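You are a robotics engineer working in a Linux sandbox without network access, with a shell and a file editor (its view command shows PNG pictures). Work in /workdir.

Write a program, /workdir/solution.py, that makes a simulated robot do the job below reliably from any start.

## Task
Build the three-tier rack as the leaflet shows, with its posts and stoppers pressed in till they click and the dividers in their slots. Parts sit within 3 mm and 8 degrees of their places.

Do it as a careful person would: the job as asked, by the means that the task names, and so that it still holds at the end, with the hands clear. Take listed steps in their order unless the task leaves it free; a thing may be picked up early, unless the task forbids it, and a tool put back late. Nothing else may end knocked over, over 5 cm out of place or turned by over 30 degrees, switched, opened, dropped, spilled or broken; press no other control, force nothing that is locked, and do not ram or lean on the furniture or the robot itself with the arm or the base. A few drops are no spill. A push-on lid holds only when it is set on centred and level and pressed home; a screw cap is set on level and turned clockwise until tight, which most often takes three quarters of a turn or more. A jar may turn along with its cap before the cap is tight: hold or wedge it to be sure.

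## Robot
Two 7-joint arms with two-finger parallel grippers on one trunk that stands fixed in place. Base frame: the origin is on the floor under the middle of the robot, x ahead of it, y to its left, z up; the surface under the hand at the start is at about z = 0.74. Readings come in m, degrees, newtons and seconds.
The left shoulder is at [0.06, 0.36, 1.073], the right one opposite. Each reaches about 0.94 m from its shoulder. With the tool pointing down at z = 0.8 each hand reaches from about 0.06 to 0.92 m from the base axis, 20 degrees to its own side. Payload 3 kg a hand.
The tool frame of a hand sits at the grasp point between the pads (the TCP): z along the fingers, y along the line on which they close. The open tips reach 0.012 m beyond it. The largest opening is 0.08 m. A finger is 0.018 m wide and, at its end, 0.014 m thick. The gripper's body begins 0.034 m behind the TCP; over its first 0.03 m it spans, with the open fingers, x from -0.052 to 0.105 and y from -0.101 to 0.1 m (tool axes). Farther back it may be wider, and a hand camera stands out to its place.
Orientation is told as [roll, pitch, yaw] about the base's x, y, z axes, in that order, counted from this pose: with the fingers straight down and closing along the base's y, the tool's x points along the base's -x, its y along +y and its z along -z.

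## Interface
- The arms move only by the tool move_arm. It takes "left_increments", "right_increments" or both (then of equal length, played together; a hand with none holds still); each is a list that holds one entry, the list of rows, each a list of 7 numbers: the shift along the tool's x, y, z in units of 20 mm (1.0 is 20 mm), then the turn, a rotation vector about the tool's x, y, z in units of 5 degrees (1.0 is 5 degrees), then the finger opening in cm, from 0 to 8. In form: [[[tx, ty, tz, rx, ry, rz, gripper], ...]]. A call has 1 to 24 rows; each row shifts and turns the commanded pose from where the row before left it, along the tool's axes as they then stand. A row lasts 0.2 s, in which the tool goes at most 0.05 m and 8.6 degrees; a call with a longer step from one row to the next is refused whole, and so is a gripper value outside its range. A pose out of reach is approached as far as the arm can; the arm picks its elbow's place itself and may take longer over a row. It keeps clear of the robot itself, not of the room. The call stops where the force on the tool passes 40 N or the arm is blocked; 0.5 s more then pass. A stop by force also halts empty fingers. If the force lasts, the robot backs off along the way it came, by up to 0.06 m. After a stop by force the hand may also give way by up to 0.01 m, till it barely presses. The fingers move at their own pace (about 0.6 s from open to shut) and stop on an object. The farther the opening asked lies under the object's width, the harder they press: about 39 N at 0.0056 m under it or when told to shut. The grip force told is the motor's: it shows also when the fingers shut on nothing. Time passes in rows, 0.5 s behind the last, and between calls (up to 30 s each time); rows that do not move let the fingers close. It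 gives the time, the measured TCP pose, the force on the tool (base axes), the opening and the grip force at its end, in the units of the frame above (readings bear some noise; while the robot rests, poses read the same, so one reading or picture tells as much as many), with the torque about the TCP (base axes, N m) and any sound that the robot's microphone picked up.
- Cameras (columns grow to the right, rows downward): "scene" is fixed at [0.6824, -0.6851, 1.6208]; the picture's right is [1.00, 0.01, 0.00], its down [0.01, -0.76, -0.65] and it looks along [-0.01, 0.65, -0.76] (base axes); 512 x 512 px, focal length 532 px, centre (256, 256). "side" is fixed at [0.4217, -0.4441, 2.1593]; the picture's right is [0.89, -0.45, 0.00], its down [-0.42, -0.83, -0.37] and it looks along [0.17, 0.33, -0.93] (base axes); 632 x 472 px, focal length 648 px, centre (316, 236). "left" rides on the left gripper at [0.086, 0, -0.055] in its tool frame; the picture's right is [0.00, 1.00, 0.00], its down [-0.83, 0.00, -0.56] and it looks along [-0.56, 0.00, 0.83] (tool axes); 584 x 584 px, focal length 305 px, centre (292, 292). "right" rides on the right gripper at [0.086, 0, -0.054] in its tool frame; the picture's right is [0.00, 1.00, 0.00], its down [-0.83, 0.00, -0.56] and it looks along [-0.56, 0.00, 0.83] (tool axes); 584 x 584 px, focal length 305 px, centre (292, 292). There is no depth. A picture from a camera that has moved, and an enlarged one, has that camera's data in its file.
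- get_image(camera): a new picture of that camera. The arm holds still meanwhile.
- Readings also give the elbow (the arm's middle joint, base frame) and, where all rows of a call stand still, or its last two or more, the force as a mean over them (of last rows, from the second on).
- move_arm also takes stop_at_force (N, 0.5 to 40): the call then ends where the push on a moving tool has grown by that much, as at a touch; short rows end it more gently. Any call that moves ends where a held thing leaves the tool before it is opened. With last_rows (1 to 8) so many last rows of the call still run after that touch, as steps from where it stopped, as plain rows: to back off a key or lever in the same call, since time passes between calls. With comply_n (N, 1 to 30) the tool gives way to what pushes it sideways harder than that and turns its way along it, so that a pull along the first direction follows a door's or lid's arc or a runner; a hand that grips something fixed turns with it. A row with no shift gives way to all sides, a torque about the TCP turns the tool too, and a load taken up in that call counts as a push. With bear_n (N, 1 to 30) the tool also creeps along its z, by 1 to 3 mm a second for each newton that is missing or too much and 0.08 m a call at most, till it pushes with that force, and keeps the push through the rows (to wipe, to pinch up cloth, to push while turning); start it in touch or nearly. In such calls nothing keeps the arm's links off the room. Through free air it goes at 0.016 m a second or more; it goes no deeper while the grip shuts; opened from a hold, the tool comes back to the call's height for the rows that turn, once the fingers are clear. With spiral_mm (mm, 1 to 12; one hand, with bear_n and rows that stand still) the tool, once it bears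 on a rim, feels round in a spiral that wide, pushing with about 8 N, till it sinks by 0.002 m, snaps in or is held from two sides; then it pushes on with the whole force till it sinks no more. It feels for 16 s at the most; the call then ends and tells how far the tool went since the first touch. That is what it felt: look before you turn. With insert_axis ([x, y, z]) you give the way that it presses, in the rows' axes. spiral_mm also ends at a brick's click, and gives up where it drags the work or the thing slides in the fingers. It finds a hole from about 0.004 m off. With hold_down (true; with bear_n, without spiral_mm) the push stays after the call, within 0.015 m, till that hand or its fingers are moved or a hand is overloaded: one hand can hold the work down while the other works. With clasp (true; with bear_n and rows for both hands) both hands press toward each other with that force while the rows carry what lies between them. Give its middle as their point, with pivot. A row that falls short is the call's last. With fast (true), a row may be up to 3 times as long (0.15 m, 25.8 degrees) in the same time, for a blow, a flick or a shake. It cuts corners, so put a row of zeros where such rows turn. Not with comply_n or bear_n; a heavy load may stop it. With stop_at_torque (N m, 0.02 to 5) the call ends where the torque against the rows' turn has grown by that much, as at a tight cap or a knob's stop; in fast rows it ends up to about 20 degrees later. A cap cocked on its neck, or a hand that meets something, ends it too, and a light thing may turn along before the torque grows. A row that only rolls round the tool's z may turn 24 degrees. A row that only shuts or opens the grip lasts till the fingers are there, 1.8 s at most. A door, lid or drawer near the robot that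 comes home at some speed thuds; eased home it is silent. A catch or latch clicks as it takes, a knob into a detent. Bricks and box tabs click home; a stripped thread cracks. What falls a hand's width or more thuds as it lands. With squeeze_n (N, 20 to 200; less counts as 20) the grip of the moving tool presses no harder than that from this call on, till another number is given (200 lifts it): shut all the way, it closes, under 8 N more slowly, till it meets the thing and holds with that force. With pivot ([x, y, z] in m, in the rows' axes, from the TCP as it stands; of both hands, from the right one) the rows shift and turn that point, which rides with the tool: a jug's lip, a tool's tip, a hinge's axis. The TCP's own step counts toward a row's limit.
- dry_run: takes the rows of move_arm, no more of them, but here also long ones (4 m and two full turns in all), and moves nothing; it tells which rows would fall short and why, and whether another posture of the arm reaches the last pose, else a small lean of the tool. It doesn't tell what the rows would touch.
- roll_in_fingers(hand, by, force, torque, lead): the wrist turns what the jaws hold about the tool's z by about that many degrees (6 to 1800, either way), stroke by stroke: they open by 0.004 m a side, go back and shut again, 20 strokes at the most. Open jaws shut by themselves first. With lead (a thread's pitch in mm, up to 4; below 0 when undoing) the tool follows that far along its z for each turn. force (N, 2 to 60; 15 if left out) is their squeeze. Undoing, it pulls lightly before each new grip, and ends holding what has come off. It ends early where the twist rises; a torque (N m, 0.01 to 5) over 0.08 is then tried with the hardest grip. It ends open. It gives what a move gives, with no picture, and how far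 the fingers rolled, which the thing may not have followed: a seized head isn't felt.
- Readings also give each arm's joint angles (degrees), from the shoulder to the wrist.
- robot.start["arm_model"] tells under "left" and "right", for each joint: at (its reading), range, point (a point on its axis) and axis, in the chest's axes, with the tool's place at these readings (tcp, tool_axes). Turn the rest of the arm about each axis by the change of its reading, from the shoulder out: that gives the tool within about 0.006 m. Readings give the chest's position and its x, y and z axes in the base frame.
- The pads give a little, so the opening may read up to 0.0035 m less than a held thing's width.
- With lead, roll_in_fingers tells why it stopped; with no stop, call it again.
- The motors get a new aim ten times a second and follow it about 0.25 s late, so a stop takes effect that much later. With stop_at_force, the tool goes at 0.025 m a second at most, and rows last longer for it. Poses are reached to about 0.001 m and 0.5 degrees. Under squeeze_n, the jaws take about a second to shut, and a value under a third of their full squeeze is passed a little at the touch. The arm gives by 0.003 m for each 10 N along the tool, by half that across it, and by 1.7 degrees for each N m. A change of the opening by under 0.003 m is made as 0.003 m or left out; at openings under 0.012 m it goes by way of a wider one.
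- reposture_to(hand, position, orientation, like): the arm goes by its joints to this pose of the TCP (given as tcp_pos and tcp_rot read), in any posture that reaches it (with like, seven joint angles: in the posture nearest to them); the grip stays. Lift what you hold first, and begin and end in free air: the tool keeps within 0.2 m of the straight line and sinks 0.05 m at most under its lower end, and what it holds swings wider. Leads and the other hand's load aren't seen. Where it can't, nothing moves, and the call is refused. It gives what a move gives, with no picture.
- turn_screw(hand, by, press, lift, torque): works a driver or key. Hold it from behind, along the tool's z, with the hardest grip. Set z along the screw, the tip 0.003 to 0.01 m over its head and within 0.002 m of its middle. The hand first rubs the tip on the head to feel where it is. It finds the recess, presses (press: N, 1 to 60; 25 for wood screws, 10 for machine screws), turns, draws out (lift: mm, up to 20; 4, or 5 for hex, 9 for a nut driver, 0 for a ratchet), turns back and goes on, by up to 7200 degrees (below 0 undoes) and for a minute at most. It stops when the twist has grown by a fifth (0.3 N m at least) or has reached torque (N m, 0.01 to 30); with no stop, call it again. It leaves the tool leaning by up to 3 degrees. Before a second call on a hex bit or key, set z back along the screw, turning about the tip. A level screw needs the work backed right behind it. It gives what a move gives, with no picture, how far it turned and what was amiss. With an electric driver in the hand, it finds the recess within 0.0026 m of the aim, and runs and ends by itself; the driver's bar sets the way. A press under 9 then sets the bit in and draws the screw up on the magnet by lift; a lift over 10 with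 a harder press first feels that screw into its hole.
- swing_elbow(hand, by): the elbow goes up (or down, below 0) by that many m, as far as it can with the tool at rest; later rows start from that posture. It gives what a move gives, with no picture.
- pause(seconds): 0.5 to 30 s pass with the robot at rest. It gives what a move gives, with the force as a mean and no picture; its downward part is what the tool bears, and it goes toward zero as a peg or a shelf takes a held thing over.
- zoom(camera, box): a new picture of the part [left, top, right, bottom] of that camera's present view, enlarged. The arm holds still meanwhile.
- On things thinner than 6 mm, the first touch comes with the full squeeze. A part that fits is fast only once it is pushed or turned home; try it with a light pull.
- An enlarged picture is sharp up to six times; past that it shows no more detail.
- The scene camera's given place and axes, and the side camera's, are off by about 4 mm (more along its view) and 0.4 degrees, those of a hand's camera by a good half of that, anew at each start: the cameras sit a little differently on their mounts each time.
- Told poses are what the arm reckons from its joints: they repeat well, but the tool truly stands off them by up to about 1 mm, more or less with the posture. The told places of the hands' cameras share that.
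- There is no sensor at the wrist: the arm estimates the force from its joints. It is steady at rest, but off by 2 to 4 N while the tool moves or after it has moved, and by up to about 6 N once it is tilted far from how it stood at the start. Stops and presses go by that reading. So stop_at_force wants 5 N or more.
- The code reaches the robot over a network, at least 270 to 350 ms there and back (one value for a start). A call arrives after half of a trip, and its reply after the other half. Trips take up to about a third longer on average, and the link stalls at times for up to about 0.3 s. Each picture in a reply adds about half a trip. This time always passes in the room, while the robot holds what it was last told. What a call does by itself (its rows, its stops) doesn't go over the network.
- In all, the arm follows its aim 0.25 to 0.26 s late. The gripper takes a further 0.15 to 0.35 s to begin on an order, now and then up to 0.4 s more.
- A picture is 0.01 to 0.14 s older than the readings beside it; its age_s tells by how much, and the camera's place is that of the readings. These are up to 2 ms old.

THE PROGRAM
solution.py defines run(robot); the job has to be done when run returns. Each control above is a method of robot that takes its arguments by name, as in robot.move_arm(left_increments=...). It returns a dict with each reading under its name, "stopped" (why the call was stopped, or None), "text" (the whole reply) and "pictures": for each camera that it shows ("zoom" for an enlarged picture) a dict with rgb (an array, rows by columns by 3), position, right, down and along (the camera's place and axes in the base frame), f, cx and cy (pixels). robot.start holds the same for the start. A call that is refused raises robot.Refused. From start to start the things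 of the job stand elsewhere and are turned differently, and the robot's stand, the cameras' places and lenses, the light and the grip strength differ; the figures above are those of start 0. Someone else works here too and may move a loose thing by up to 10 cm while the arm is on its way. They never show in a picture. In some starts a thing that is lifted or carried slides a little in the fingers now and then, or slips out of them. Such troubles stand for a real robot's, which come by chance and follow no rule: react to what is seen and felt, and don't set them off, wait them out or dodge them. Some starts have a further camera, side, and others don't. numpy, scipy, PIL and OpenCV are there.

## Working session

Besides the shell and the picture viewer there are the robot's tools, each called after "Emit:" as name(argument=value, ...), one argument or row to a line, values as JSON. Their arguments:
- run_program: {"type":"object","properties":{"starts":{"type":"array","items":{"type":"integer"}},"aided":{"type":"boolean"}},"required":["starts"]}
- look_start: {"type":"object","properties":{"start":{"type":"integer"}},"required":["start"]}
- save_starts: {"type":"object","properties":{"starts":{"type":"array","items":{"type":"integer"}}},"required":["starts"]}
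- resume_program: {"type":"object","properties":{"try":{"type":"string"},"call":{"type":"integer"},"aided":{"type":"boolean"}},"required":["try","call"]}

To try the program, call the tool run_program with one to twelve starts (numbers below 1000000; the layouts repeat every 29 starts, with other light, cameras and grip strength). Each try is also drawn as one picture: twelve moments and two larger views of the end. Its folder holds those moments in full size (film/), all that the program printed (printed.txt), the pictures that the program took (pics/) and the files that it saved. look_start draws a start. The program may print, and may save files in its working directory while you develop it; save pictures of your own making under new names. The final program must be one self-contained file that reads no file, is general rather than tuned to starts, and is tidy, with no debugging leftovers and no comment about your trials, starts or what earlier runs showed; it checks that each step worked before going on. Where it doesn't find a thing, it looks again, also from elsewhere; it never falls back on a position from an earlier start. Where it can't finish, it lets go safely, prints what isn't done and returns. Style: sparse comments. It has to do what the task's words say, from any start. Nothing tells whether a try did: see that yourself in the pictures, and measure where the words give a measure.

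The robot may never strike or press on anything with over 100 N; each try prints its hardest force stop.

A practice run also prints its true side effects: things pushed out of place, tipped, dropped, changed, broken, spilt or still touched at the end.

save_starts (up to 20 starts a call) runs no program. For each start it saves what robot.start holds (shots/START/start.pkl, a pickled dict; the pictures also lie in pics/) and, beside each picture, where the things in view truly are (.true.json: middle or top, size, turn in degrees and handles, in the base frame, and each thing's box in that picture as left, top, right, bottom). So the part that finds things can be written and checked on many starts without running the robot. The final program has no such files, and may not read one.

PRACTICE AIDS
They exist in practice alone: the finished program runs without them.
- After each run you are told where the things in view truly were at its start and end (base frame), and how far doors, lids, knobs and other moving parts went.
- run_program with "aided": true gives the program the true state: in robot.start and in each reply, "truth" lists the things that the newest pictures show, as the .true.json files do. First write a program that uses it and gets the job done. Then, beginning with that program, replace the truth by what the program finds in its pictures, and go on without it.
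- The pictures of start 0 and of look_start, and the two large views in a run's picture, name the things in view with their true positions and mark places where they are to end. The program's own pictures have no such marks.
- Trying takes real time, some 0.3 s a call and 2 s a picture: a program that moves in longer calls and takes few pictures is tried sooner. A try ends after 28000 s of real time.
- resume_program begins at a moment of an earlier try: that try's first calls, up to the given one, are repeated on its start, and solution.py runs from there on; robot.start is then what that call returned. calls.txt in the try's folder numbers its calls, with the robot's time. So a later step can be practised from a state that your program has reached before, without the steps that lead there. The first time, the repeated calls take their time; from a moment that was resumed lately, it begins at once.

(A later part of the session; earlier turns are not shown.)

```bash
cd /workdir && cat src/30_bench.py
```

```text
CELL = 0.002
CORNER = np.array([0.34, -0.76])
CELLS = (400, 740)
FLOOR = CORNER + CELL * np.moveaxis(np.indices(CELLS), 0, -1)
FIXTURES = [block((-34, 285), (-390, 390), (-9, 0)), block((-21, 21), (-105, 105), (0, 15.5)),
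            block((-21, 76), (178, 375), (0, 15.5)), block((-32, 106), (-366, -170), (0, 15.5))]
POST_HOLES = [(x, y) for x in (0.0, 0.055) for y in (0.199, 0.251, 0.303, 0.355)]
DIVIDER_HOLES = [(0.037, y) for y in (-0.190, -0.242, -0.294, -0.346)]
STOPPER_HOLES = [(0.0, y) for y in (-0.084, -0.028, 0.028, 0.084)]
COUNTS = {'tray': 3, 'post': 8, 'divider': 4, 'stopper': 4}
RADIUS = {'post': 0.009, 'stopper': 0.011}
SKINS = {kind: np.vstack([solid.cloud(0.0013) for solid in solids]) for kind, solids in SHAPES.items()}
LEAFLET = Solid([(up * 0.5 + back, across, up * 0.866) for up in (0, 0.297) for across in (-0.21, 0.21)
                 for back in (0, 0.004)])


def cell_of(points):
    index = np.rint((points[..., :2] - CORNER) / CELL).astype(int)
    return np.clip(index[..., 0], 0, CELLS[0] - 1), np.clip(index[..., 1], 0, CELLS[1] - 1)


def disc(radius):
    size = 2 * int(round(radius / CELL)) + 1
    return cv2.getStructuringElement(cv2.MORPH_ELLIPSE, (size, size))


def chart(shots, colour, heights, hidden=()):
    """A map from above of where the colour shows at all of these heights."""
    total, count = np.zeros(CELLS), np.full(CELLS, 1e-3)
    for shot in shots:
        blind = shot.cover(shot.hands + [(thing.pose, thing.solids) for thing in hidden], 3)
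        value, weight = 1.0, 1.0
        for height in heights:
            pixels, depth = shot.project(np.dstack([FLOOR, np.full(CELLS, height)]))
            pixels = np.clip(pixels, -10, 3000)
            value = np.minimum(value, sample(shot.likeness(colour), pixels))
            weight = weight * (shot.within(pixels) & (depth > 0.04) & (sample(blind, pixels) == 0))
        above = max(shot.pose[2, 3] - heights[0], 0.01)
        weight = weight * above / (above ** 2 + ((FLOOR - shot.pose[:2, 3]) ** 2).sum(-1))
        total += weight * value
        count += weight
    return (total / count).astype(np.float32)


def peaks(image, length, width, margin, turns, count, least):
    """The places (x, y, yaw) where a rectangle of this size stands out on a chart."""
    reach = int((np.hypot(length, width) / 2 + 2 * margin) / CELL) + 1
    x, y = (np.indices((2 * reach + 1,) * 2) - reach) * CELL
    best, angle, shapes = np.full(CELLS, -1.0), np.zeros(CELLS, int), []
    for k in range(turns):
        cos, sin = np.cos(np.pi * k / turns), np.sin(np.pi * k / turns)
        gap = np.maximum(np.abs(x * cos + y * sin) - length / 2, np.abs(y * cos - x * sin) - width / 2)
        inside, ring = gap <= 1e-6, (gap > 0.4 * margin) & (gap <= 1.4 * margin)
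        score = cv2.filter2D(image, -1, (inside / inside.sum() - ring / ring.sum()).astype(np.float32))
        angle[score > best], best = k, np.maximum(best, score)
        shapes.append(gap <= min(width / 2 + 0.006, 0.012) + 0.004)
    best = np.pad(best, reach, constant_values=-1)
    found = []
    while len(found) < count and best.max() > least:
        i, j = np.array(np.unravel_index(best.argmax(), best.shape)) - reach
        found.append((*FLOOR[i, j], 180 * angle[i, j] / turns))
        best[i:i + 2 * reach + 1, j:j + 2 * reach + 1][shapes[angle[i, j]]] = -1
    return found


def level_trays(shots, colour, height):
    image = cv2.morphologyEx(chart(shots, colour, (height + 0.005, height + 0.036)), cv2.MORPH_CLOSE, disc(0.006))
    return [Thing('tray', colour, flat(x, y, height, yaw))
            for x, y, yaw in peaks(image, 0.186, 0.126, 0.012, 45, 1, 0.25)]


def centred(kind, colour, middle, turn):
    thing = Thing(kind, colour, pose(turn=turn))
    thing.pose[:3, 3] = middle - thing.middle
    return thing


def lying(kind, middle, bearing, tipped=90):
    """A post or stopper on its side, with its lower peg pointing to the bearing."""
    return centred(kind, 'white', middle, spin(UP * bearing * DEG) @ spin([0, -tipped * DEG, 0]))


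def readings(kind, colour, clump):
    """The ways in which a part could lie to make up a clump of points."""
    middle = (clump.min(0) + clump.max(0) + 2 * clump.mean(0)) / 4
    long = np.linalg.svd(clump - middle, full_matrices=False)[2][0]
    if kind == 'stopper':
        return [lying(kind, middle, bearing) for bearing in range(0, 360, 45)] + [lying(kind, middle, 0, 0)]
    if kind == 'post':
        return [lying(kind, middle, heading(-axis), np.arccos(axis[2]) / DEG) for axis in (long, -long, UP)]
    upright = flat(0, 0, 0, heading(long))[:3, :3]
    return [centred(kind, colour, middle, upright @ spin([tipped * DEG, 0, 0]))
            for tipped in ((0,) if kind == 'tray' else (0, 90))]


def shadowed(shots, scene, thing):
    """A tray or a divider, moved till its silhouettes cover the most of its colour and the least of any other."""
    half = np.array([0.098, 0.068, 0.02] if thing.kind == 'tray' else [0.06, 0.002, 0.02])
    corners = np.array(list(itertools.product((-1, 1), repeat=3))) * half
    first, second = np.array([(k, k | bit) for k in range(8) for bit in (1, 2, 4) if not k & bit]).T
    known, views = [(part.pose, part.solids) for part in scene if part.colour == thing.colour], []
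    for shot in shots:
        pixel, depth = shot.project(thing.middle)
        if shot.within(pixel) and 0.1 < depth < 0.5:
            blind = shot.cover(shot.hands + known, 2)
            shown = cv2.morphologyEx(shot.likeness(thing.colour), cv2.MORPH_CLOSE, np.ones((7, 7), np.uint8))
            views.append((shot, np.cumsum(((2 * shown - 1) * (1 - blind))[::5], axis=1) * depth ** 2))
    random, mean, scatter = np.random.default_rng(0), np.zeros(6), np.diag(spread(15, 25) ** 2)
    for _ in range(25):
        twists = random.multivariate_normal(mean, scatter, 200)
        points = corners @ (spin(twists[:, 3:]) @ thing.pose[:3, :3]).transpose(0, 2, 1) + twists[:, None, :3]
        score = np.zeros(len(twists))
        for shot, sums in views[-6:]:
            x, y = np.moveaxis(shot.project(points + thing.middle)[0][:, :, None], -1, 0)
            rows = np.arange(len(sums))
            part = (5 * rows + 0.5 - y[:, first]) / (y[:, second] - y[:, first] + 1e-9)
            cuts, inside = x[:, first] + part * (x[:, second] - x[:, first]), np.abs(part - 0.5) <= 0.5
            left, right = (np.clip(ends, 0, sums.shape[1] - 1).astype(int) for ends in (
                np.where(inside, cuts, np.inf).min(1), np.where(inside, cuts, -np.inf).max(1)))
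            score += ((sums[rows, right] - sums[rows, left]) * inside.any(1)).sum(1)
        best = twists[np.argsort(-score)[:25]]
        mean, scatter = best.mean(0), 0.3 * scatter + 0.7 * (best - mean).T @ (best - mean) / len(best)
    turn = spin(mean[3:]) @ thing.pose[:3, :3]
    return centred(thing.kind, thing.colour, thing.middle + mean[:3], turn if turn[2, 2] > 0 else turn * (-1, 1, -1))


def levelled(divider, floor):
    """A fallen divider laid flat, if it is nearly so and the floor under it is even."""
    under = floor[cell_of(apply(divider.pose, divider.solids[0].cloud(0.006)))]
    if between(divider.pose[:3, 1] * np.sign(divider.pose[2, 1]), UP) > 10 or np.ptp(under) > MM:
        return divider
    long = square(divider.pose[:3, 0], UP)
    middle = np.append(divider.middle[:2], under.max() + 1.9 * MM)
    return centred('divider', 'yellow', middle, np.column_stack([long, UP, np.cross(long, UP)]))


def resting(thing, shift=8.0, rise=0.3, tilt=0.05):
    """How a thing that stands or lies somewhere may differ from its supposed pose."""
    if thing.kind not in RADIUS:
        return Loose([thing], pose(thing.middle), spread((shift, shift, rise), (tilt, tilt, shift)))
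    if thing.upright:
        return Loose([thing], pose(thing.pose[:3, 3]), spread((shift, shift, rise), (tilt, tilt, 0)))
    frame = flat(*thing.middle, heading(thing.pose[:3, 2]))
    return Loose([thing], frame, spread((shift, shift, rise), (0, 10 * tilt, 4 * shift)))


class Bench:
    """What is known of the things on the table."""

    def __init__(self):
        self.things = []
        self.kit = self.leaflet = None
        self.bare = np.zeros(CELLS, np.uint8)
        self.doubts = []

    @property
    def scene(self):
        return self.things + [thing for thing in (self.kit, self.leaflet) if thing]

    def loose(self, *kinds):
        return [thing for thing in self.things if thing.kind in kinds and thing.tray is None]

    def tray(self, colour):
        return next((thing for thing in self.things if thing.kind == 'tray' and thing.colour == colour), None)

    def load(self, tray):
        return [thing for thing in self.things if thing.tray is tray]

    def from_rack(self, thing):
        x, y, _ = np.abs(apply(inverse(self.tray(TRAYS[0]).pose), thing.middle))
        return np.linalg.norm(np.maximum(np.subtract((x, y), SOCKETS[-1]), 0))

    def in_front(self, point):
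        """Whether no holder stands between a point and the table's near edge."""
        return apply(inverse(self.kit.pose), point)[0] < 0.115

    def heights(self, things):
        top = np.full(CELLS, TABLE, np.float32)
        if self.leaflet:
            back, across = np.moveaxis((FLOOR - self.leaflet.pose[:2, 3]) @ self.leaflet.pose[:2, :2], -1, 0)
            top += np.clip(1.75 * back, 0, 0.265) * (np.abs(across) < 0.215)
        things, parts = things + [self.kit] * bool(self.kit), np.zeros_like(top)
        tilted = [thing for thing in things if thing.kind != 'stopper' and np.abs(thing.pose[2, :3]).max() < 0.995]
        for thing in tilted:
            skin = apply(thing.pose, SKINS[thing.kind])
            np.maximum.at(top, cell_of(skin), skin[:, 2])
        pieces = [apply(thing.pose, solid.points) for thing in things if thing not in tilted for solid in thing.solids]
        for corners in sorted(pieces, key=lambda corners: corners[:, 2].max()):
            outline = cv2.convexHull(np.rint((corners[:, 1::-1] - CORNER[::-1]) / CELL * 8).astype(np.int32))
            cv2.fillConvexPoly(parts, outline, float(corners[:, 2].max()), shift=3)
        return np.maximum(top, parts)

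    def ground(self, x, y):
        if self.kit is None:
            return BOARD
        local = apply(inverse(self.kit.pose), (x, y, BOARD))[:2]
        return max([TABLE] + [BOARD + solid.points[:, 2].max() for solid in FIXTURES
                              if (np.abs(local - solid.middle[:2]) < np.ptp(solid.points, axis=0)[:2] / 2).all()])

    def best_of(self, shots, guesses, instead=None, **freedom):
        """Fits each guess and gives the best with its score."""
        results, scene = [], [thing for thing in self.scene if thing is not instead]
        for thing in guesses:
            near = sorted((shot for shot in shots if len(shot.outline(thing, scene + [thing])[0]) > 8),
                          key=lambda shot: np.linalg.norm(shot.pose[:3, 3] - thing.middle))[:5]
            seen, share = fit(near, scene + [thing], [resting(thing, **freedom)], (9, 5, 3, 2))[thing]
            results.append((thing, share * seen / (seen + 8)))
        return max(results, key=lambda result: result[1])

    def admit(self, shots, guesses, least, **freedom):
        thing, score = self.best_of(shots, guesses, **freedom)
        if score > least and not self.taken(*thing.middle[:2], thing.kind):
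            self.things.append(thing)

    def confirm(self, shots, thing):
        """Corrects the pose of a loose thing. Tells whether it is still there, or too hidden to say otherwise."""
        guesses, freedom = [Thing(thing.kind, thing.colour, thing.pose)], {}
        if thing.kind in RADIUS and not thing.upright:
            bearings = heading(-thing.pose[:3, 2]) + np.arange(0, 360, 60 if thing.kind == 'stopper' else 180)
            guesses += [lying(thing.kind, thing.middle, bearing, tipped) for bearing in bearings
                        for tipped in ((90, 73) if thing.kind == 'stopper' else (90,))]
            freedom = dict(rise=1, tilt=0.2)
        found, score = self.best_of(shots, guesses, thing, **freedom)
        note(f'   confirm {thing} {score:.2f} moved', mm(found.middle - thing.middle), 'lean', round(lean(found.pose)), 'turn', round(wrap(heading(found.pose[:3, 1]) - heading(thing.pose[:3, 1])), 1))  #D
        if score > 0.45:
            self.move(thing, found.pose)
        return score > 0.45 or sum(len(shot.outline(thing, self.scene)[0]) for shot in shots) < 30

    def stack(self, thing):
        """A thing with all that it carries."""
        return [thing] + [upper for part in self.load(thing) for upper in self.stack(part)]

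    def move(self, thing, frame):
        motion = frame @ inverse(thing.pose)
        for part in self.stack(thing):
            moved = motion @ part.pose
            part.pose = pose(moved[:3, 3], Rotation.from_matrix(moved[:3, :3]).as_matrix())

    def missing(self, kind):
        return COUNTS[kind] - sum(thing.kind == kind for thing in self.things)

    def find_trays(self, shots, least=0.5):
        for colour in TRAYS:
            if self.tray(colour) is None:
                for guess in level_trays(shots, colour, BOARD):
                    self.admit(shots, [guess], least)

    def top_tier(self):
        return [part for part in self.stack(self.tray(TRAYS[0])) if part.kind == 'tray'][-1]

    def find_rack(self, shots):
        """Follows the rack, by its top tier, to where it stands now."""
        base, tier = self.tray(TRAYS[0]), self.top_tier()
        former = tier.pose
        for guess in level_trays(shots, tier.colour, former[2, 3]):
            yaw = heading(former[:3, 0])
            frame = flat(*guess.pose[:3, 3], yaw + wrap(heading(guess.pose[:3, 0]) - yaw, 180))
            self.move(base, frame @ inverse(former) @ base.pose)
            group = Loose(self.stack(base), frame, spread((8, 8, 0), (0, 0, 8)))
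            seen, share = fit(shots, self.scene, [group], (9, 5, 3, 2))[tier]
            if seen < 100 or share < 0.45:
                self.move(base, former @ inverse(tier.pose) @ base.pose)
        note('   rack moved', twist(inverse(former) @ tier.pose))  #D

    def free_holes(self, kind):
        """The poses in which a part of this kind could stand in its holder."""
        level = 0.0 if kind == 'divider' else HOLDER - PEG - BOARD
        holes = {'post': POST_HOLES, 'divider': DIVIDER_HOLES, 'stopper': STOPPER_HOLES}.get(kind, [])
        return [frame for frame in (self.kit.pose @ flat(x, y, level) for x, y in holes)
                if not self.taken(*frame[:2, 3], kind)]

    def find_standing(self, shots):
        if self.missing('divider'):
            image = chart(shots, 'yellow', (HOLDER + 0.005, BOARD + 0.037))
            for x, y, yaw in peaks(image, 0.115, 0.003, 0.008, 60, 6, 0.25):
                if self.missing('divider') and not self.taken(x, y, 'divider'):
                    self.admit(shots, [Thing('divider', 'yellow', flat(x, y, BOARD, yaw))], 0.4)
        if self.missing('post'):
            image = chart(shots, 'white', (0.79, 0.805, 0.82, 0.835))
            for x, y, _ in peaks(image, 0.01, 0.01, 0.01, 1, 14, 0.25):
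                if self.missing('post') and not self.taken(x, y, 'post'):
                    self.admit(shots, [Thing('post', 'white', flat(x, y, HOLDER - PEG))], 0.45)

    def taken(self, x, y, kind):
        return any(np.linalg.norm(thing.middle[:2] - (x, y)) < 0.014 for thing in self.loose(kind))

    def find_kit(self):
        """Places the board, the holders and the strip by the posts and dividers that stand in them."""
        seen = [np.array([thing.middle[:2] for thing in self.loose(kind)]) for kind in ('post', 'divider')]
        if not all(len(points) for points in seen):
            return
        holes, points = np.array(POST_HOLES + DIVIDER_HOLES), np.vstack(seen)
        best = None
        for a, b in itertools.product(POST_HOLES, DIVIDER_HOLES):
            yaw = heading(seen[0][0] - seen[1][0]) - heading(np.subtract(a, b))
            turn = spin(UP * yaw * DEG)[:2, :2]
            shift = seen[0][0] - turn @ a
            gaps = np.linalg.norm((holes @ turn.T + shift)[:, None] - points, axis=2).min(0)
            misfit = np.minimum(gaps, 0.02).sum()
            if best is None or misfit < best[0]:
                best = misfit, flat(*shift, BOARD, yaw)
        self.kit = Thing('tray', 'wood', best[1])
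        self.kit.solids = FIXTURES

    def find_leaflet(self, shots):
        image = cv2.morphologyEx(chart(shots, 'white', (TABLE,), self.things), cv2.MORPH_CLOSE, disc(0.03))
        image[np.abs(FLOOR[..., 1] - self.kit.pose[1, 3]) > 0.38] = 0
        image[FLOOR[..., 0] < self.kit.pose[0, 3] + 0.25] = 0
        for x, y, yaw in sorted(peaks(image, 0.42, 0.04, 0.015, 60, 3, 0.1)):
            leaflet = Thing('tray', 'white', flat(x, y, TABLE, wrap(yaw - 90, 180)) @ pose((-0.022, 0, 0)))
            leaflet.solids = [LEAFLET]
            if fit(shots, self.scene + [leaflet], [resting(leaflet, 10)], (25, 12, 6, 3))[leaflet][1] > 0.2:
                self.leaflet = leaflet
                return

    def find_table(self, shots):
        seen = (chart(shots, 'wood', (TABLE,), self.things) > 0.5) | (np.abs(self.heights([]) - BOARD) < MM)
        self.bare = cv2.morphologyEx(seen.astype(np.uint8), cv2.MORPH_CLOSE, disc(0.02))

    def find_stoppers(self, shots):
        if not self.missing('stopper'):
            return
        hidden = [thing for thing in self.scene if thing is not self.kit]
        image = np.max([chart(shots, 'white', (z,), hidden) for z in (0.752, 0.761, 0.773)], axis=0)
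        local = (FLOOR - self.kit.pose[:2, 3]) @ self.kit.pose[:2, :2]
        near = (np.abs(local[..., 0] - 0.16) < 0.27) & (np.abs(local[..., 1]) < 0.45)
        spots = [(x, y) for x, y, _ in peaks(image, 0.016, 0.016, 0.012, 1, 30, 0.2) if near[cell_of(np.array([x, y]))]]
        for x, y in spots[:self.missing('stopper') + 3] * 2:
            if self.missing('stopper') and not self.taken(x, y, 'stopper'):
                levels = {self.ground(x + a, y + b) for a, b in itertools.product((-0.008, 0.008), repeat=2)}
                guesses = [lying('stopper', (x, y, level + RADIUS['stopper']), bearing)
                           for level in levels for bearing in range(0, 360, 60)]
                guesses += [Thing('stopper', 'white', hole) for hole in self.free_holes('stopper')
                            if np.linalg.norm(hole[:2, 3] - (x, y)) < 0.02]
                self.admit(shots, guesses, 0.5, rise=3, tilt=1)
        self.doubts += [spot for spot in spots if not self.taken(*spot, 'stopper')][:3]

    def clumps(self, shots, colour):
        """Clumps of points close above the known surfaces that show this colour from all sides, the largest first."""
        top, floor = self.heights(self.things), FLOOR[::2, ::2]
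        ceiling = cv2.dilate(top, np.ones((81, 81), np.uint8))[::2, ::2, None] + 0.05
        levels = np.arange(TABLE + CELL, ceiling.max(), 2 * CELL)
        local = (floor - self.kit.pose[:2, 3]) @ self.kit.pose[:2, :2]
        near = (np.abs(local[..., 0] - 0.13) < 0.27) & (np.abs(local[..., 1]) < 0.62)
        grid = near[..., None] & (levels > top[::2, ::2, None]) & (levels < ceiling)
        cells = np.argwhere(grid)
        points = np.column_stack([floor[cells[:, 0], cells[:, 1]], levels[cells[:, 2]]])
        votes = np.zeros((len(points), 5))
        for shot in shots:
            pixels, depth = shot.project(points)
            seen = np.flatnonzero(shot.within(pixels) & (depth > 0.05))
            column, row = pixels[seen].astype(int).T
            sight = points[seen] - shot.pose[:3, 3]
            counts = np.linalg.norm(sight, axis=1) < shot.free_range(self.scene, colour)[row // 3, column // 3]
            alike = cv2.dilate(shot.likeness(colour), np.ones((3, 3), np.uint8))[row, column] > 0.4
            votes[seen] += counts[:, None] * np.column_stack([~alike, alike, alike[:, None] * unit(sight)])
            keep = votes[:, 0] <= len(shots) / 4
            cells, points, votes = cells[keep], points[keep], votes[keep]
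        keep = (votes[:, 1] > 3.5 * votes[:, 0]) & (np.linalg.norm(votes[:, 2:], axis=1) < 0.98 * votes[:, 1])
        grid[:] = False
        grid[tuple(cells[keep].T)] = True
        labels = ndimage.label(ndimage.binary_dilation(grid))[0][tuple(cells[keep].T)]
        sizes = np.bincount(labels, minlength=1)
        return [points[keep][labels == k] for k in np.argsort(-sizes) if sizes[k] > 12]

    def find_missing(self, shots, spot):
        """Takes in new pictures of a spot, round which other things may have been knocked about too."""
        for thing in self.loose(*COUNTS):
            if np.linalg.norm(thing.middle[:2] - spot) < 0.15:
                if self.load(thing):
                    self.find_rack(shots[-3:])
                elif not self.confirm(shots[-3:], thing) and thing.kind != 'tray':
                    self.things.remove(thing)
        self.doubts = []
        self.find_trays(shots)
        self.find_strays(shots)
        self.find_stoppers(shots)

    def find_strays(self, shots):
        """Looks for the missing parts in any place and attitude."""
        wanted = [('tray', colour) for colour in TRAYS if self.tray(colour) is None]
        wanted += [(kind, colour) for kind, colour in (('divider', 'yellow'), ('post', 'white'), ('stopper', 'white'))
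                   if self.missing(kind)]
        for kind, colour in wanted:
            results = []
            for clump in self.clumps(shots, colour)[:1 if kind == 'tray' else 5]:
                guesses = readings(kind, colour, clump)
                guesses += [shadowed(shots, self.scene, guess) for guess in guesses if kind not in RADIUS]
                thing, _ = self.best_of(shots, guesses, rise=6, tilt=5)
                results.append(self.best_of(shots, [thing], rise=6, tilt=5))
                if kind == 'stopper' and thing.upright:
                    # On its head it looks the same but for the peg.
                    flipped = self.best_of(shots, [lying(kind, thing.middle, 0, 180)], rise=6, tilt=1)
                    results[-1] = flipped if flipped[1] > results[-1][1] - 0.08 else results[-1]
                note('   stray', kind, len(clump), clump.mean(0), mm(np.ptp(clump, axis=0)), f'{results[-1][1]:.2f}', thing.middle, 'lean', round(lean(thing.pose)))  #D
            floor = cv2.erode(self.heights(self.things), disc(0.004))
            for thing, score in sorted(results, key=lambda result: -result[1]):
                if thing.upright and any(part.tray and part.kind == kind
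                                         and np.linalg.norm(part.middle - thing.middle) < 0.03 for part in self.things):
                    continue
                if score < 0.5 or thing.middle[2] < floor[cell_of(thing.middle)] - 4 * MM:
                    self.doubts.append(thing.middle[:2])
                elif self.missing(kind) and not self.taken(*thing.middle[:2], kind):
                    self.things.append(levelled(thing, floor) if kind == 'divider' else thing)
```

```bash
cd /workdir && for s in 135 140 134 132; do echo "=== $s"; ls runs/028_start$s | head -5; grep -v '^      t' runs/028_start$s/log.txt | grep -v -E 'inspect|watch|aim|down to|pressed to|seated' | cut -c1-170 | head -40; done
```

```text
=== 135
calls.txt
film
film.png
insp002.pkl
insp005.pkl
bench {'tray': 3, 'post': 8, 'divider': 4, 'stopper': 4} kit [0.5896 0.0001] leaflet [0.9588 0.0237] doubts 3
    lavender tray [0.7396 0.0401 0.7694] lean 0 head 60.0
    pink tray [0.7844 0.3263 0.7694] lean 0 head 80.1
    teal tray [ 0.7899 -0.2648  0.7687] lean 0 head 90.1
    white stopper [ 0.5578 -0.0297  0.7601] lean 89 head 77.0
    white stopper [ 0.6183 -0.1341  0.76  ] lean 90 head -61.8
    white stopper [ 0.6686 -0.1568  0.7599] lean 91 head 174.6
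    white stopper [ 0.5225 -0.1031  0.7512] lean 91 head 88.4
site 0.84 [8] 0.96 [0.7396 0.0401]
STEP divider lavender [0.7551 0.067  0.7534]
pick yellow divider at [ 0.6267 -0.1898  0.7689] left cost 0.76 (0.6267 -0.1898 0.7809 0.1 -0.0 -12.0)
   confirm yellow divider 0.95 moved [-1.6, -0.2, 0.2] lean 0 turn -0.0
   picture v001_at_divider
   grip (0.6251 -0.1900 0.7811 0.1 -0.0 -12.0) 0.020 cost 0.78
   picture v002_insp_divider
   picture v003_done_divider
STEP divider lavender [0.724  0.0135 0.7534]
pick yellow divider at [ 0.6268 -0.2418  0.7689] right cost 0.71 (0.6268 -0.2419 0.7809 0.1 0.0 0.0)
   confirm yellow divider 0.95 moved [-0.9, -0.2, 0.1] lean 0 turn -0.1
   picture v004_at_divider
   grip (0.6260 -0.2421 0.7811 -0.0 0.0 0.0) 0.020 cost 0.74
   picture v005_insp_divider
   picture v006_done_divider
STEP post lavender [0.8491 0.0915 0.7754]
pick white post at [0.6445 0.355  0.7968] left cost 5.68 (0.6444 0.3550 0.8203 -60.0 0.0 22.0)
   confirm white post 0.88 moved [0.1, 0.1, 0.2] lean 0 turn -0.0
   picture v007_at_post
   grip (0.6446 0.3551 0.8204 -60.0 0.0 22.0) 0.032 cost 2.08
   picture v008_insp_post
STEP post lavender [ 0.7509 -0.0793  0.7754]
pick white post at [0.5894 0.1989 0.7966] right cost 5.16 (0.5893 0.1989 0.8201 60.0 0.0 -12.0)
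   confirm white post 0.90 moved [0.5, -0.1, 0.2] lean 0 turn 0.0
   picture v009_at_post
   grip (0.5898 0.1987 0.8203 60.0 0.0 -12.0) 0.032 cost 0.58
   picture v010_insp_post
STEP post lavender [0.7307 0.1597 0.7754]
pick white post at [0.5893 0.3549 0.7968] left cost 4.02 (0.5893 0.3549 0.8203 -60.0 0.0 0.0)
   confirm white post 0.91 moved [0.2, 0.3, 0.1] lean 0 turn -0.0
   picture v011_at_post
   grip (0.5895 0.3552 0.8203 -60.0 0.0 0.0) 0.032 cost 0.43
=== 140
calls.txt
film
film.png
insp002.pkl
insp005.pkl
bench {'tray': 3, 'post': 8, 'divider': 4, 'stopper': 4} kit [ 0.5775 -0.0516] leaflet [ 0.9588 -0.114 ] doubts 3
    lavender tray [ 0.7326 -0.0474  0.7694] lean 0 head 91.6
    pink tray [0.796  0.2675 0.7693] lean 0 head 176.9
    teal tray [ 0.7847 -0.3112  0.7693] lean 0 head 91.6
    white stopper [0.7251 0.1381 0.7603] lean 90 head -44.8
    white stopper [ 0.6241 -0.1644  0.7603] lean 90 head -11.5
    white stopper [ 0.6112 -0.0673  0.7604] lean 90 head 30.0
    white stopper [ 0.5495 -0.2114  0.7603] lean 90 head -164.5
site 0.28 [] 0.28 [ 0.7326 -0.0474]
STEP divider lavender [ 0.7334 -0.0784  0.7534]
pick yellow divider at [ 0.6199 -0.2405  0.7693] right cost 0.10 (0.6199 -0.2405 0.7813 1.6 0.0 -0.0)
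   confirm yellow divider 0.94 moved [-1.2, -0.5, 0.1] lean 0 turn 0.0
   picture v001_at_divider
   grip (0.6187 -0.2410 0.7814 1.6 0.0 -0.0) 0.020 cost 0.14
   picture v002_insp_divider
   picture v003_done_divider
STEP divider lavender [ 0.7314 -0.0163  0.7534]
pick yellow divider at [ 0.6212 -0.2925  0.7692] right cost 0.36 (0.6212 -0.2925 0.7812 1.5 0.0 -0.0)
   confirm yellow divider 0.95 moved [-0.5, -0.2, 0.1] lean 0 turn 0.2
   picture v004_at_divider
   grip (0.6207 -0.2927 0.7813 1.7 0.0 -0.0) 0.020 cost 0.38
   picture v005_insp_divider
   picture v006_done_divider
STEP post lavender [ 0.8036 -0.1445  0.7754]
pick white post at [0.5721 0.1471 0.7965] right cost 5.61 (0.5721 0.1471 0.8200 45.0 0.0 -12.0)
   confirm white post 0.89 moved [-0.8, -0.7, 0.2] lean 0 turn 0.0
   picture v007_at_post
   grip (0.5713 0.1464 0.8202 45.0 0.0 -12.0) 0.032 cost 0.64
   picture v008_insp_post
STEP post lavender [0.799  0.0536 0.7754]
pick white post at [0.6228 0.3047 0.7968] left cost 5.09 (0.6228 0.3047 0.8203 -60.0 0.0 -12.0)
   confirm white post 0.89 moved [-0.1, 0.3, 0.2] lean 0 turn 0.0
   picture v009_at_post
   grip (0.6227 0.3049 0.8205 -60.0 0.0 -12.0) 0.032 cost 1.10
   picture v010_insp_post
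STEP post lavender [ 0.6674 -0.1486  0.7754]
pick white post at [0.5678 0.3031 0.7966] left cost 5.14 (0.5678 0.3031 0.8201 -105.0 0.0 -12.0)
   confirm white post 0.87 moved [-0.4, 0.1, 0.2] lean 0 turn 0.0
   picture v011_at_post
   grip (0.5675 0.3032 0.8203 -105.0 0.0 -12.0) 0.032 cost 1.15
=== 134
calls.txt
film
film.png
insp006.pkl
insp009.pkl
bench {'tray': 3, 'post': 8, 'divider': 4, 'stopper': 4} kit [ 0.6406 -0.0796] leaflet [0.985  0.0036] doubts 3
    lavender tray [ 0.8129 -0.0532  0.7691] lean 0 head 12.8
    pink tray [0.8374 0.1826 0.7688] lean 0 head 89.2
    teal tray [ 0.8367 -0.3477  0.7691] lean 0 head 89.2
    white stopper [0.6636 0.0865 0.7601] lean 88 head -36.5
    white stopper [ 0.7136 -0.1905  0.7602] lean 89 head 119.6
    white stopper [ 0.5817 -0.1387  0.7522] lean 76 head 101.4
    white stopper [ 0.5844 -0.2049  0.7516] lean 88 head 119.2
site 6.05 [8] 3.19 [ 0.7531 -0.0811]
relay stopper 162 [2.7, 3.2, 3.8, 4.0, 4.1, 4.2, 4.7, 5.3] 3.2
pick white stopper at [ 0.7136 -0.1905  0.7602] right cost 3.19 (0.7136 -0.1905 0.7644 119.6 0.0 12.0)
   confirm white stopper 0.89 moved [0.8, -0.8, 1.3] lean 85 turn 0.2
   picture v001_at_stopper
   grip (0.7145 -0.1913 0.7657 119.7 0.0 12.0) 0.027 cost 3.23
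   confirm white stopper 0.87 moved [0.7, -1.6, 0.3] lean 89 turn -0.1
   picture v002_at_stopper
pick lavender tray at [ 0.8129 -0.0532  0.7691] right cost 1.03 (0.7237 -0.0735 0.7791 -77.2 0.0 0.0)
   confirm lavender tray 0.96 moved [0.3, 0.5, 0.5] lean 0 turn 0.0
   picture v003_at_tray
   grip (0.7240 -0.0730 0.7796 -77.2 -0.0 -0.0) 0.022 cost 1.06
   confirm lavender tray 0.96 moved [-1.0, 0.0, -0.0] lean 0 turn 0.4
   picture v004_at_tray
STEP divider lavender [ 0.7519 -0.112   0.753 ]
pick yellow divider at [ 0.6746 -0.2702  0.7692] right cost 0.12 (0.6746 -0.2702 0.7812 -0.9 -0.0 0.0)
   confirm yellow divider 0.92 moved [0.4, -0.1, -0.0] lean 0 turn 0.1
   picture v005_at_divider
   grip (0.6749 -0.2703 0.7812 -0.7 -0.0 0.0) 0.020 cost 0.14
   picture v006_insp_divider
   picture v007_done_divider
STEP divider lavender [ 0.7525 -0.0499  0.753 ]
pick yellow divider at [ 0.6738 -0.3223  0.7692] right cost 0.44 (0.6738 -0.3223 0.7812 -0.8 0.0 -0.0)
   confirm yellow divider 0.93 moved [-0.4, 0.3, 0.0] lean 0 turn -0.1
   picture v008_at_divider
   grip (0.6734 -0.3220 0.7813 -0.9 0.0 -0.0) 0.020 cost 0.45
   picture v009_insp_divider
   picture v010_done_divider
STEP post lavender [ 0.8202 -0.1801  0.775 ]
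pick white post at [0.6432 0.1193 0.7964] right cost 5.66 (0.6432 0.1193 0.8199 30.0 0.0 -12.0)
   confirm white post 0.89 moved [0.8, 0.3, 0.1] lean 0 turn -0.0
   picture v011_at_post
=== 132
calls.txt
film
film.png
insp006.pkl
insp009.pkl
bench {'tray': 3, 'post': 8, 'divider': 4, 'stopper': 4} kit [ 0.5916 -0.0491] leaflet [0.9325 0.0265] doubts 3
    lavender tray [ 0.7467 -0.0472  0.7693] lean 0 head 90.7
    pink tray [0.7891 0.2285 0.7693] lean 0 head 88.6
    teal tray [ 0.8003 -0.3247  0.7689] lean 0 head 85.5
    white stopper [ 0.6107 -0.1893  0.7603] lean 90 head 42.5
    white stopper [0.5436 0.0365 0.7526] lean 91 head 14.0
    white stopper [0.8636 0.0424 0.7602] lean 90 head 6.2
    white stopper [ 0.8789 -0.1172  0.76  ] lean 90 head -159.6
site 0.58 [] 0.58 [ 0.7467 -0.0472]
relay stopper 312 [2.3, 2.7, 2.9, 2.9, 3.2, 3.2, 3.3, 3.3] 9.8
pick white stopper at [0.8636 0.0424 0.7602] left cost 9.78 (0.8597 0.0459 0.7684 -23.8 0.0 -22.0)
   confirm white stopper 0.75 moved [-0.2, 0.4, 0.8] lean 88 turn -0.6
   picture v001_at_stopper
   grip (0.8596 0.0463 0.7684 -24.4 0.0 -22.0) 0.033 cost 9.51
   confirm white stopper 0.88 moved [-2.3, 3.9, 0.1] lean 90 turn 30.5
   picture v002_at_stopper
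relay stopper 312 [2.6, 2.8, 2.9, 3.1, 3.3, 3.7, 3.8, 4.0] 7.5
pick white stopper at [ 0.8789 -0.1172  0.76  ] right cost 7.50 (0.8742 -0.1190 0.7693 200.4 0.0 22.0)
   confirm white stopper 0.00 moved [0.0, 0.0, 0.0] lean 90 turn 0.0
   picture v003_at_stopper
search [ 0.8789 -0.1172] {'tray': 0, 'post': 0, 'divider': 0, 'stopper': 1}
   confirm lavender tray 0.96 moved [-0.2, 0.3, -0.3] lean 0 turn 0.0
   stray stopper 202 [ 0.9239 -0.1369  0.7546] [24.0, 36.0, 44.0] 0.79 [ 0.9281 -0.1334  0.7501] lean 92
   stray stopper 178 [ 0.6858 -0.0757  0.796 ] [64.0, 188.0, 84.0] 0.05 [ 0.6743 -0.0691  0.7954] lean 93
   stray stopper 96 [ 0.812  -0.0516  0.768 ] [0.0, 124.0, 20.0] 0.04 [ 0.8016 -0.0452  0.7698] lean 20
   stray stopper 41 [ 0.7378 -0.144   0.7633] [68.0, 0.0, 12.0] 0.12 [ 0.7362 -0.132   0.7621] lean 88
   stray stopper 40 [ 0.8249 -0.1491  0.7692] [24.0, 20.0, 40.0] 0.69 [ 0.8169 -0.1447  0.7539] lean 4
   picture v004_search
   found white stopper [ 0.9281 -0.1334  0.7501] lean 92
TROUBLE the white stopper is not where it was 
site 0.57 [8] 8.57 [ 0.7465 -0.0469]
STEP divider lavender [ 0.7469 -0.0779  0.753 ]
pick yellow divider at [ 0.631  -0.2387  0.7693] right cost 0.19 (0.6310 -0.2387 0.7813 0.7 0.0 0.0)
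   confirm yellow divider 0.92 moved [-0.3, 0.1, -0.0] lean 0 turn 0.0
   picture v005_at_divider
   grip (0.6307 -0.2386 0.7813 0.8 0.0 0.0) 0.020 cost 0.20
   picture v006_insp_divider
   picture v007_done_divider
STEP divider lavender [ 0.7462 -0.0163  0.753 ]
pick yellow divider at [ 0.6317 -0.2908  0.7693] right cost 0.63 (0.6317 -0.2908 0.7813 0.7 0.0 0.0)
```

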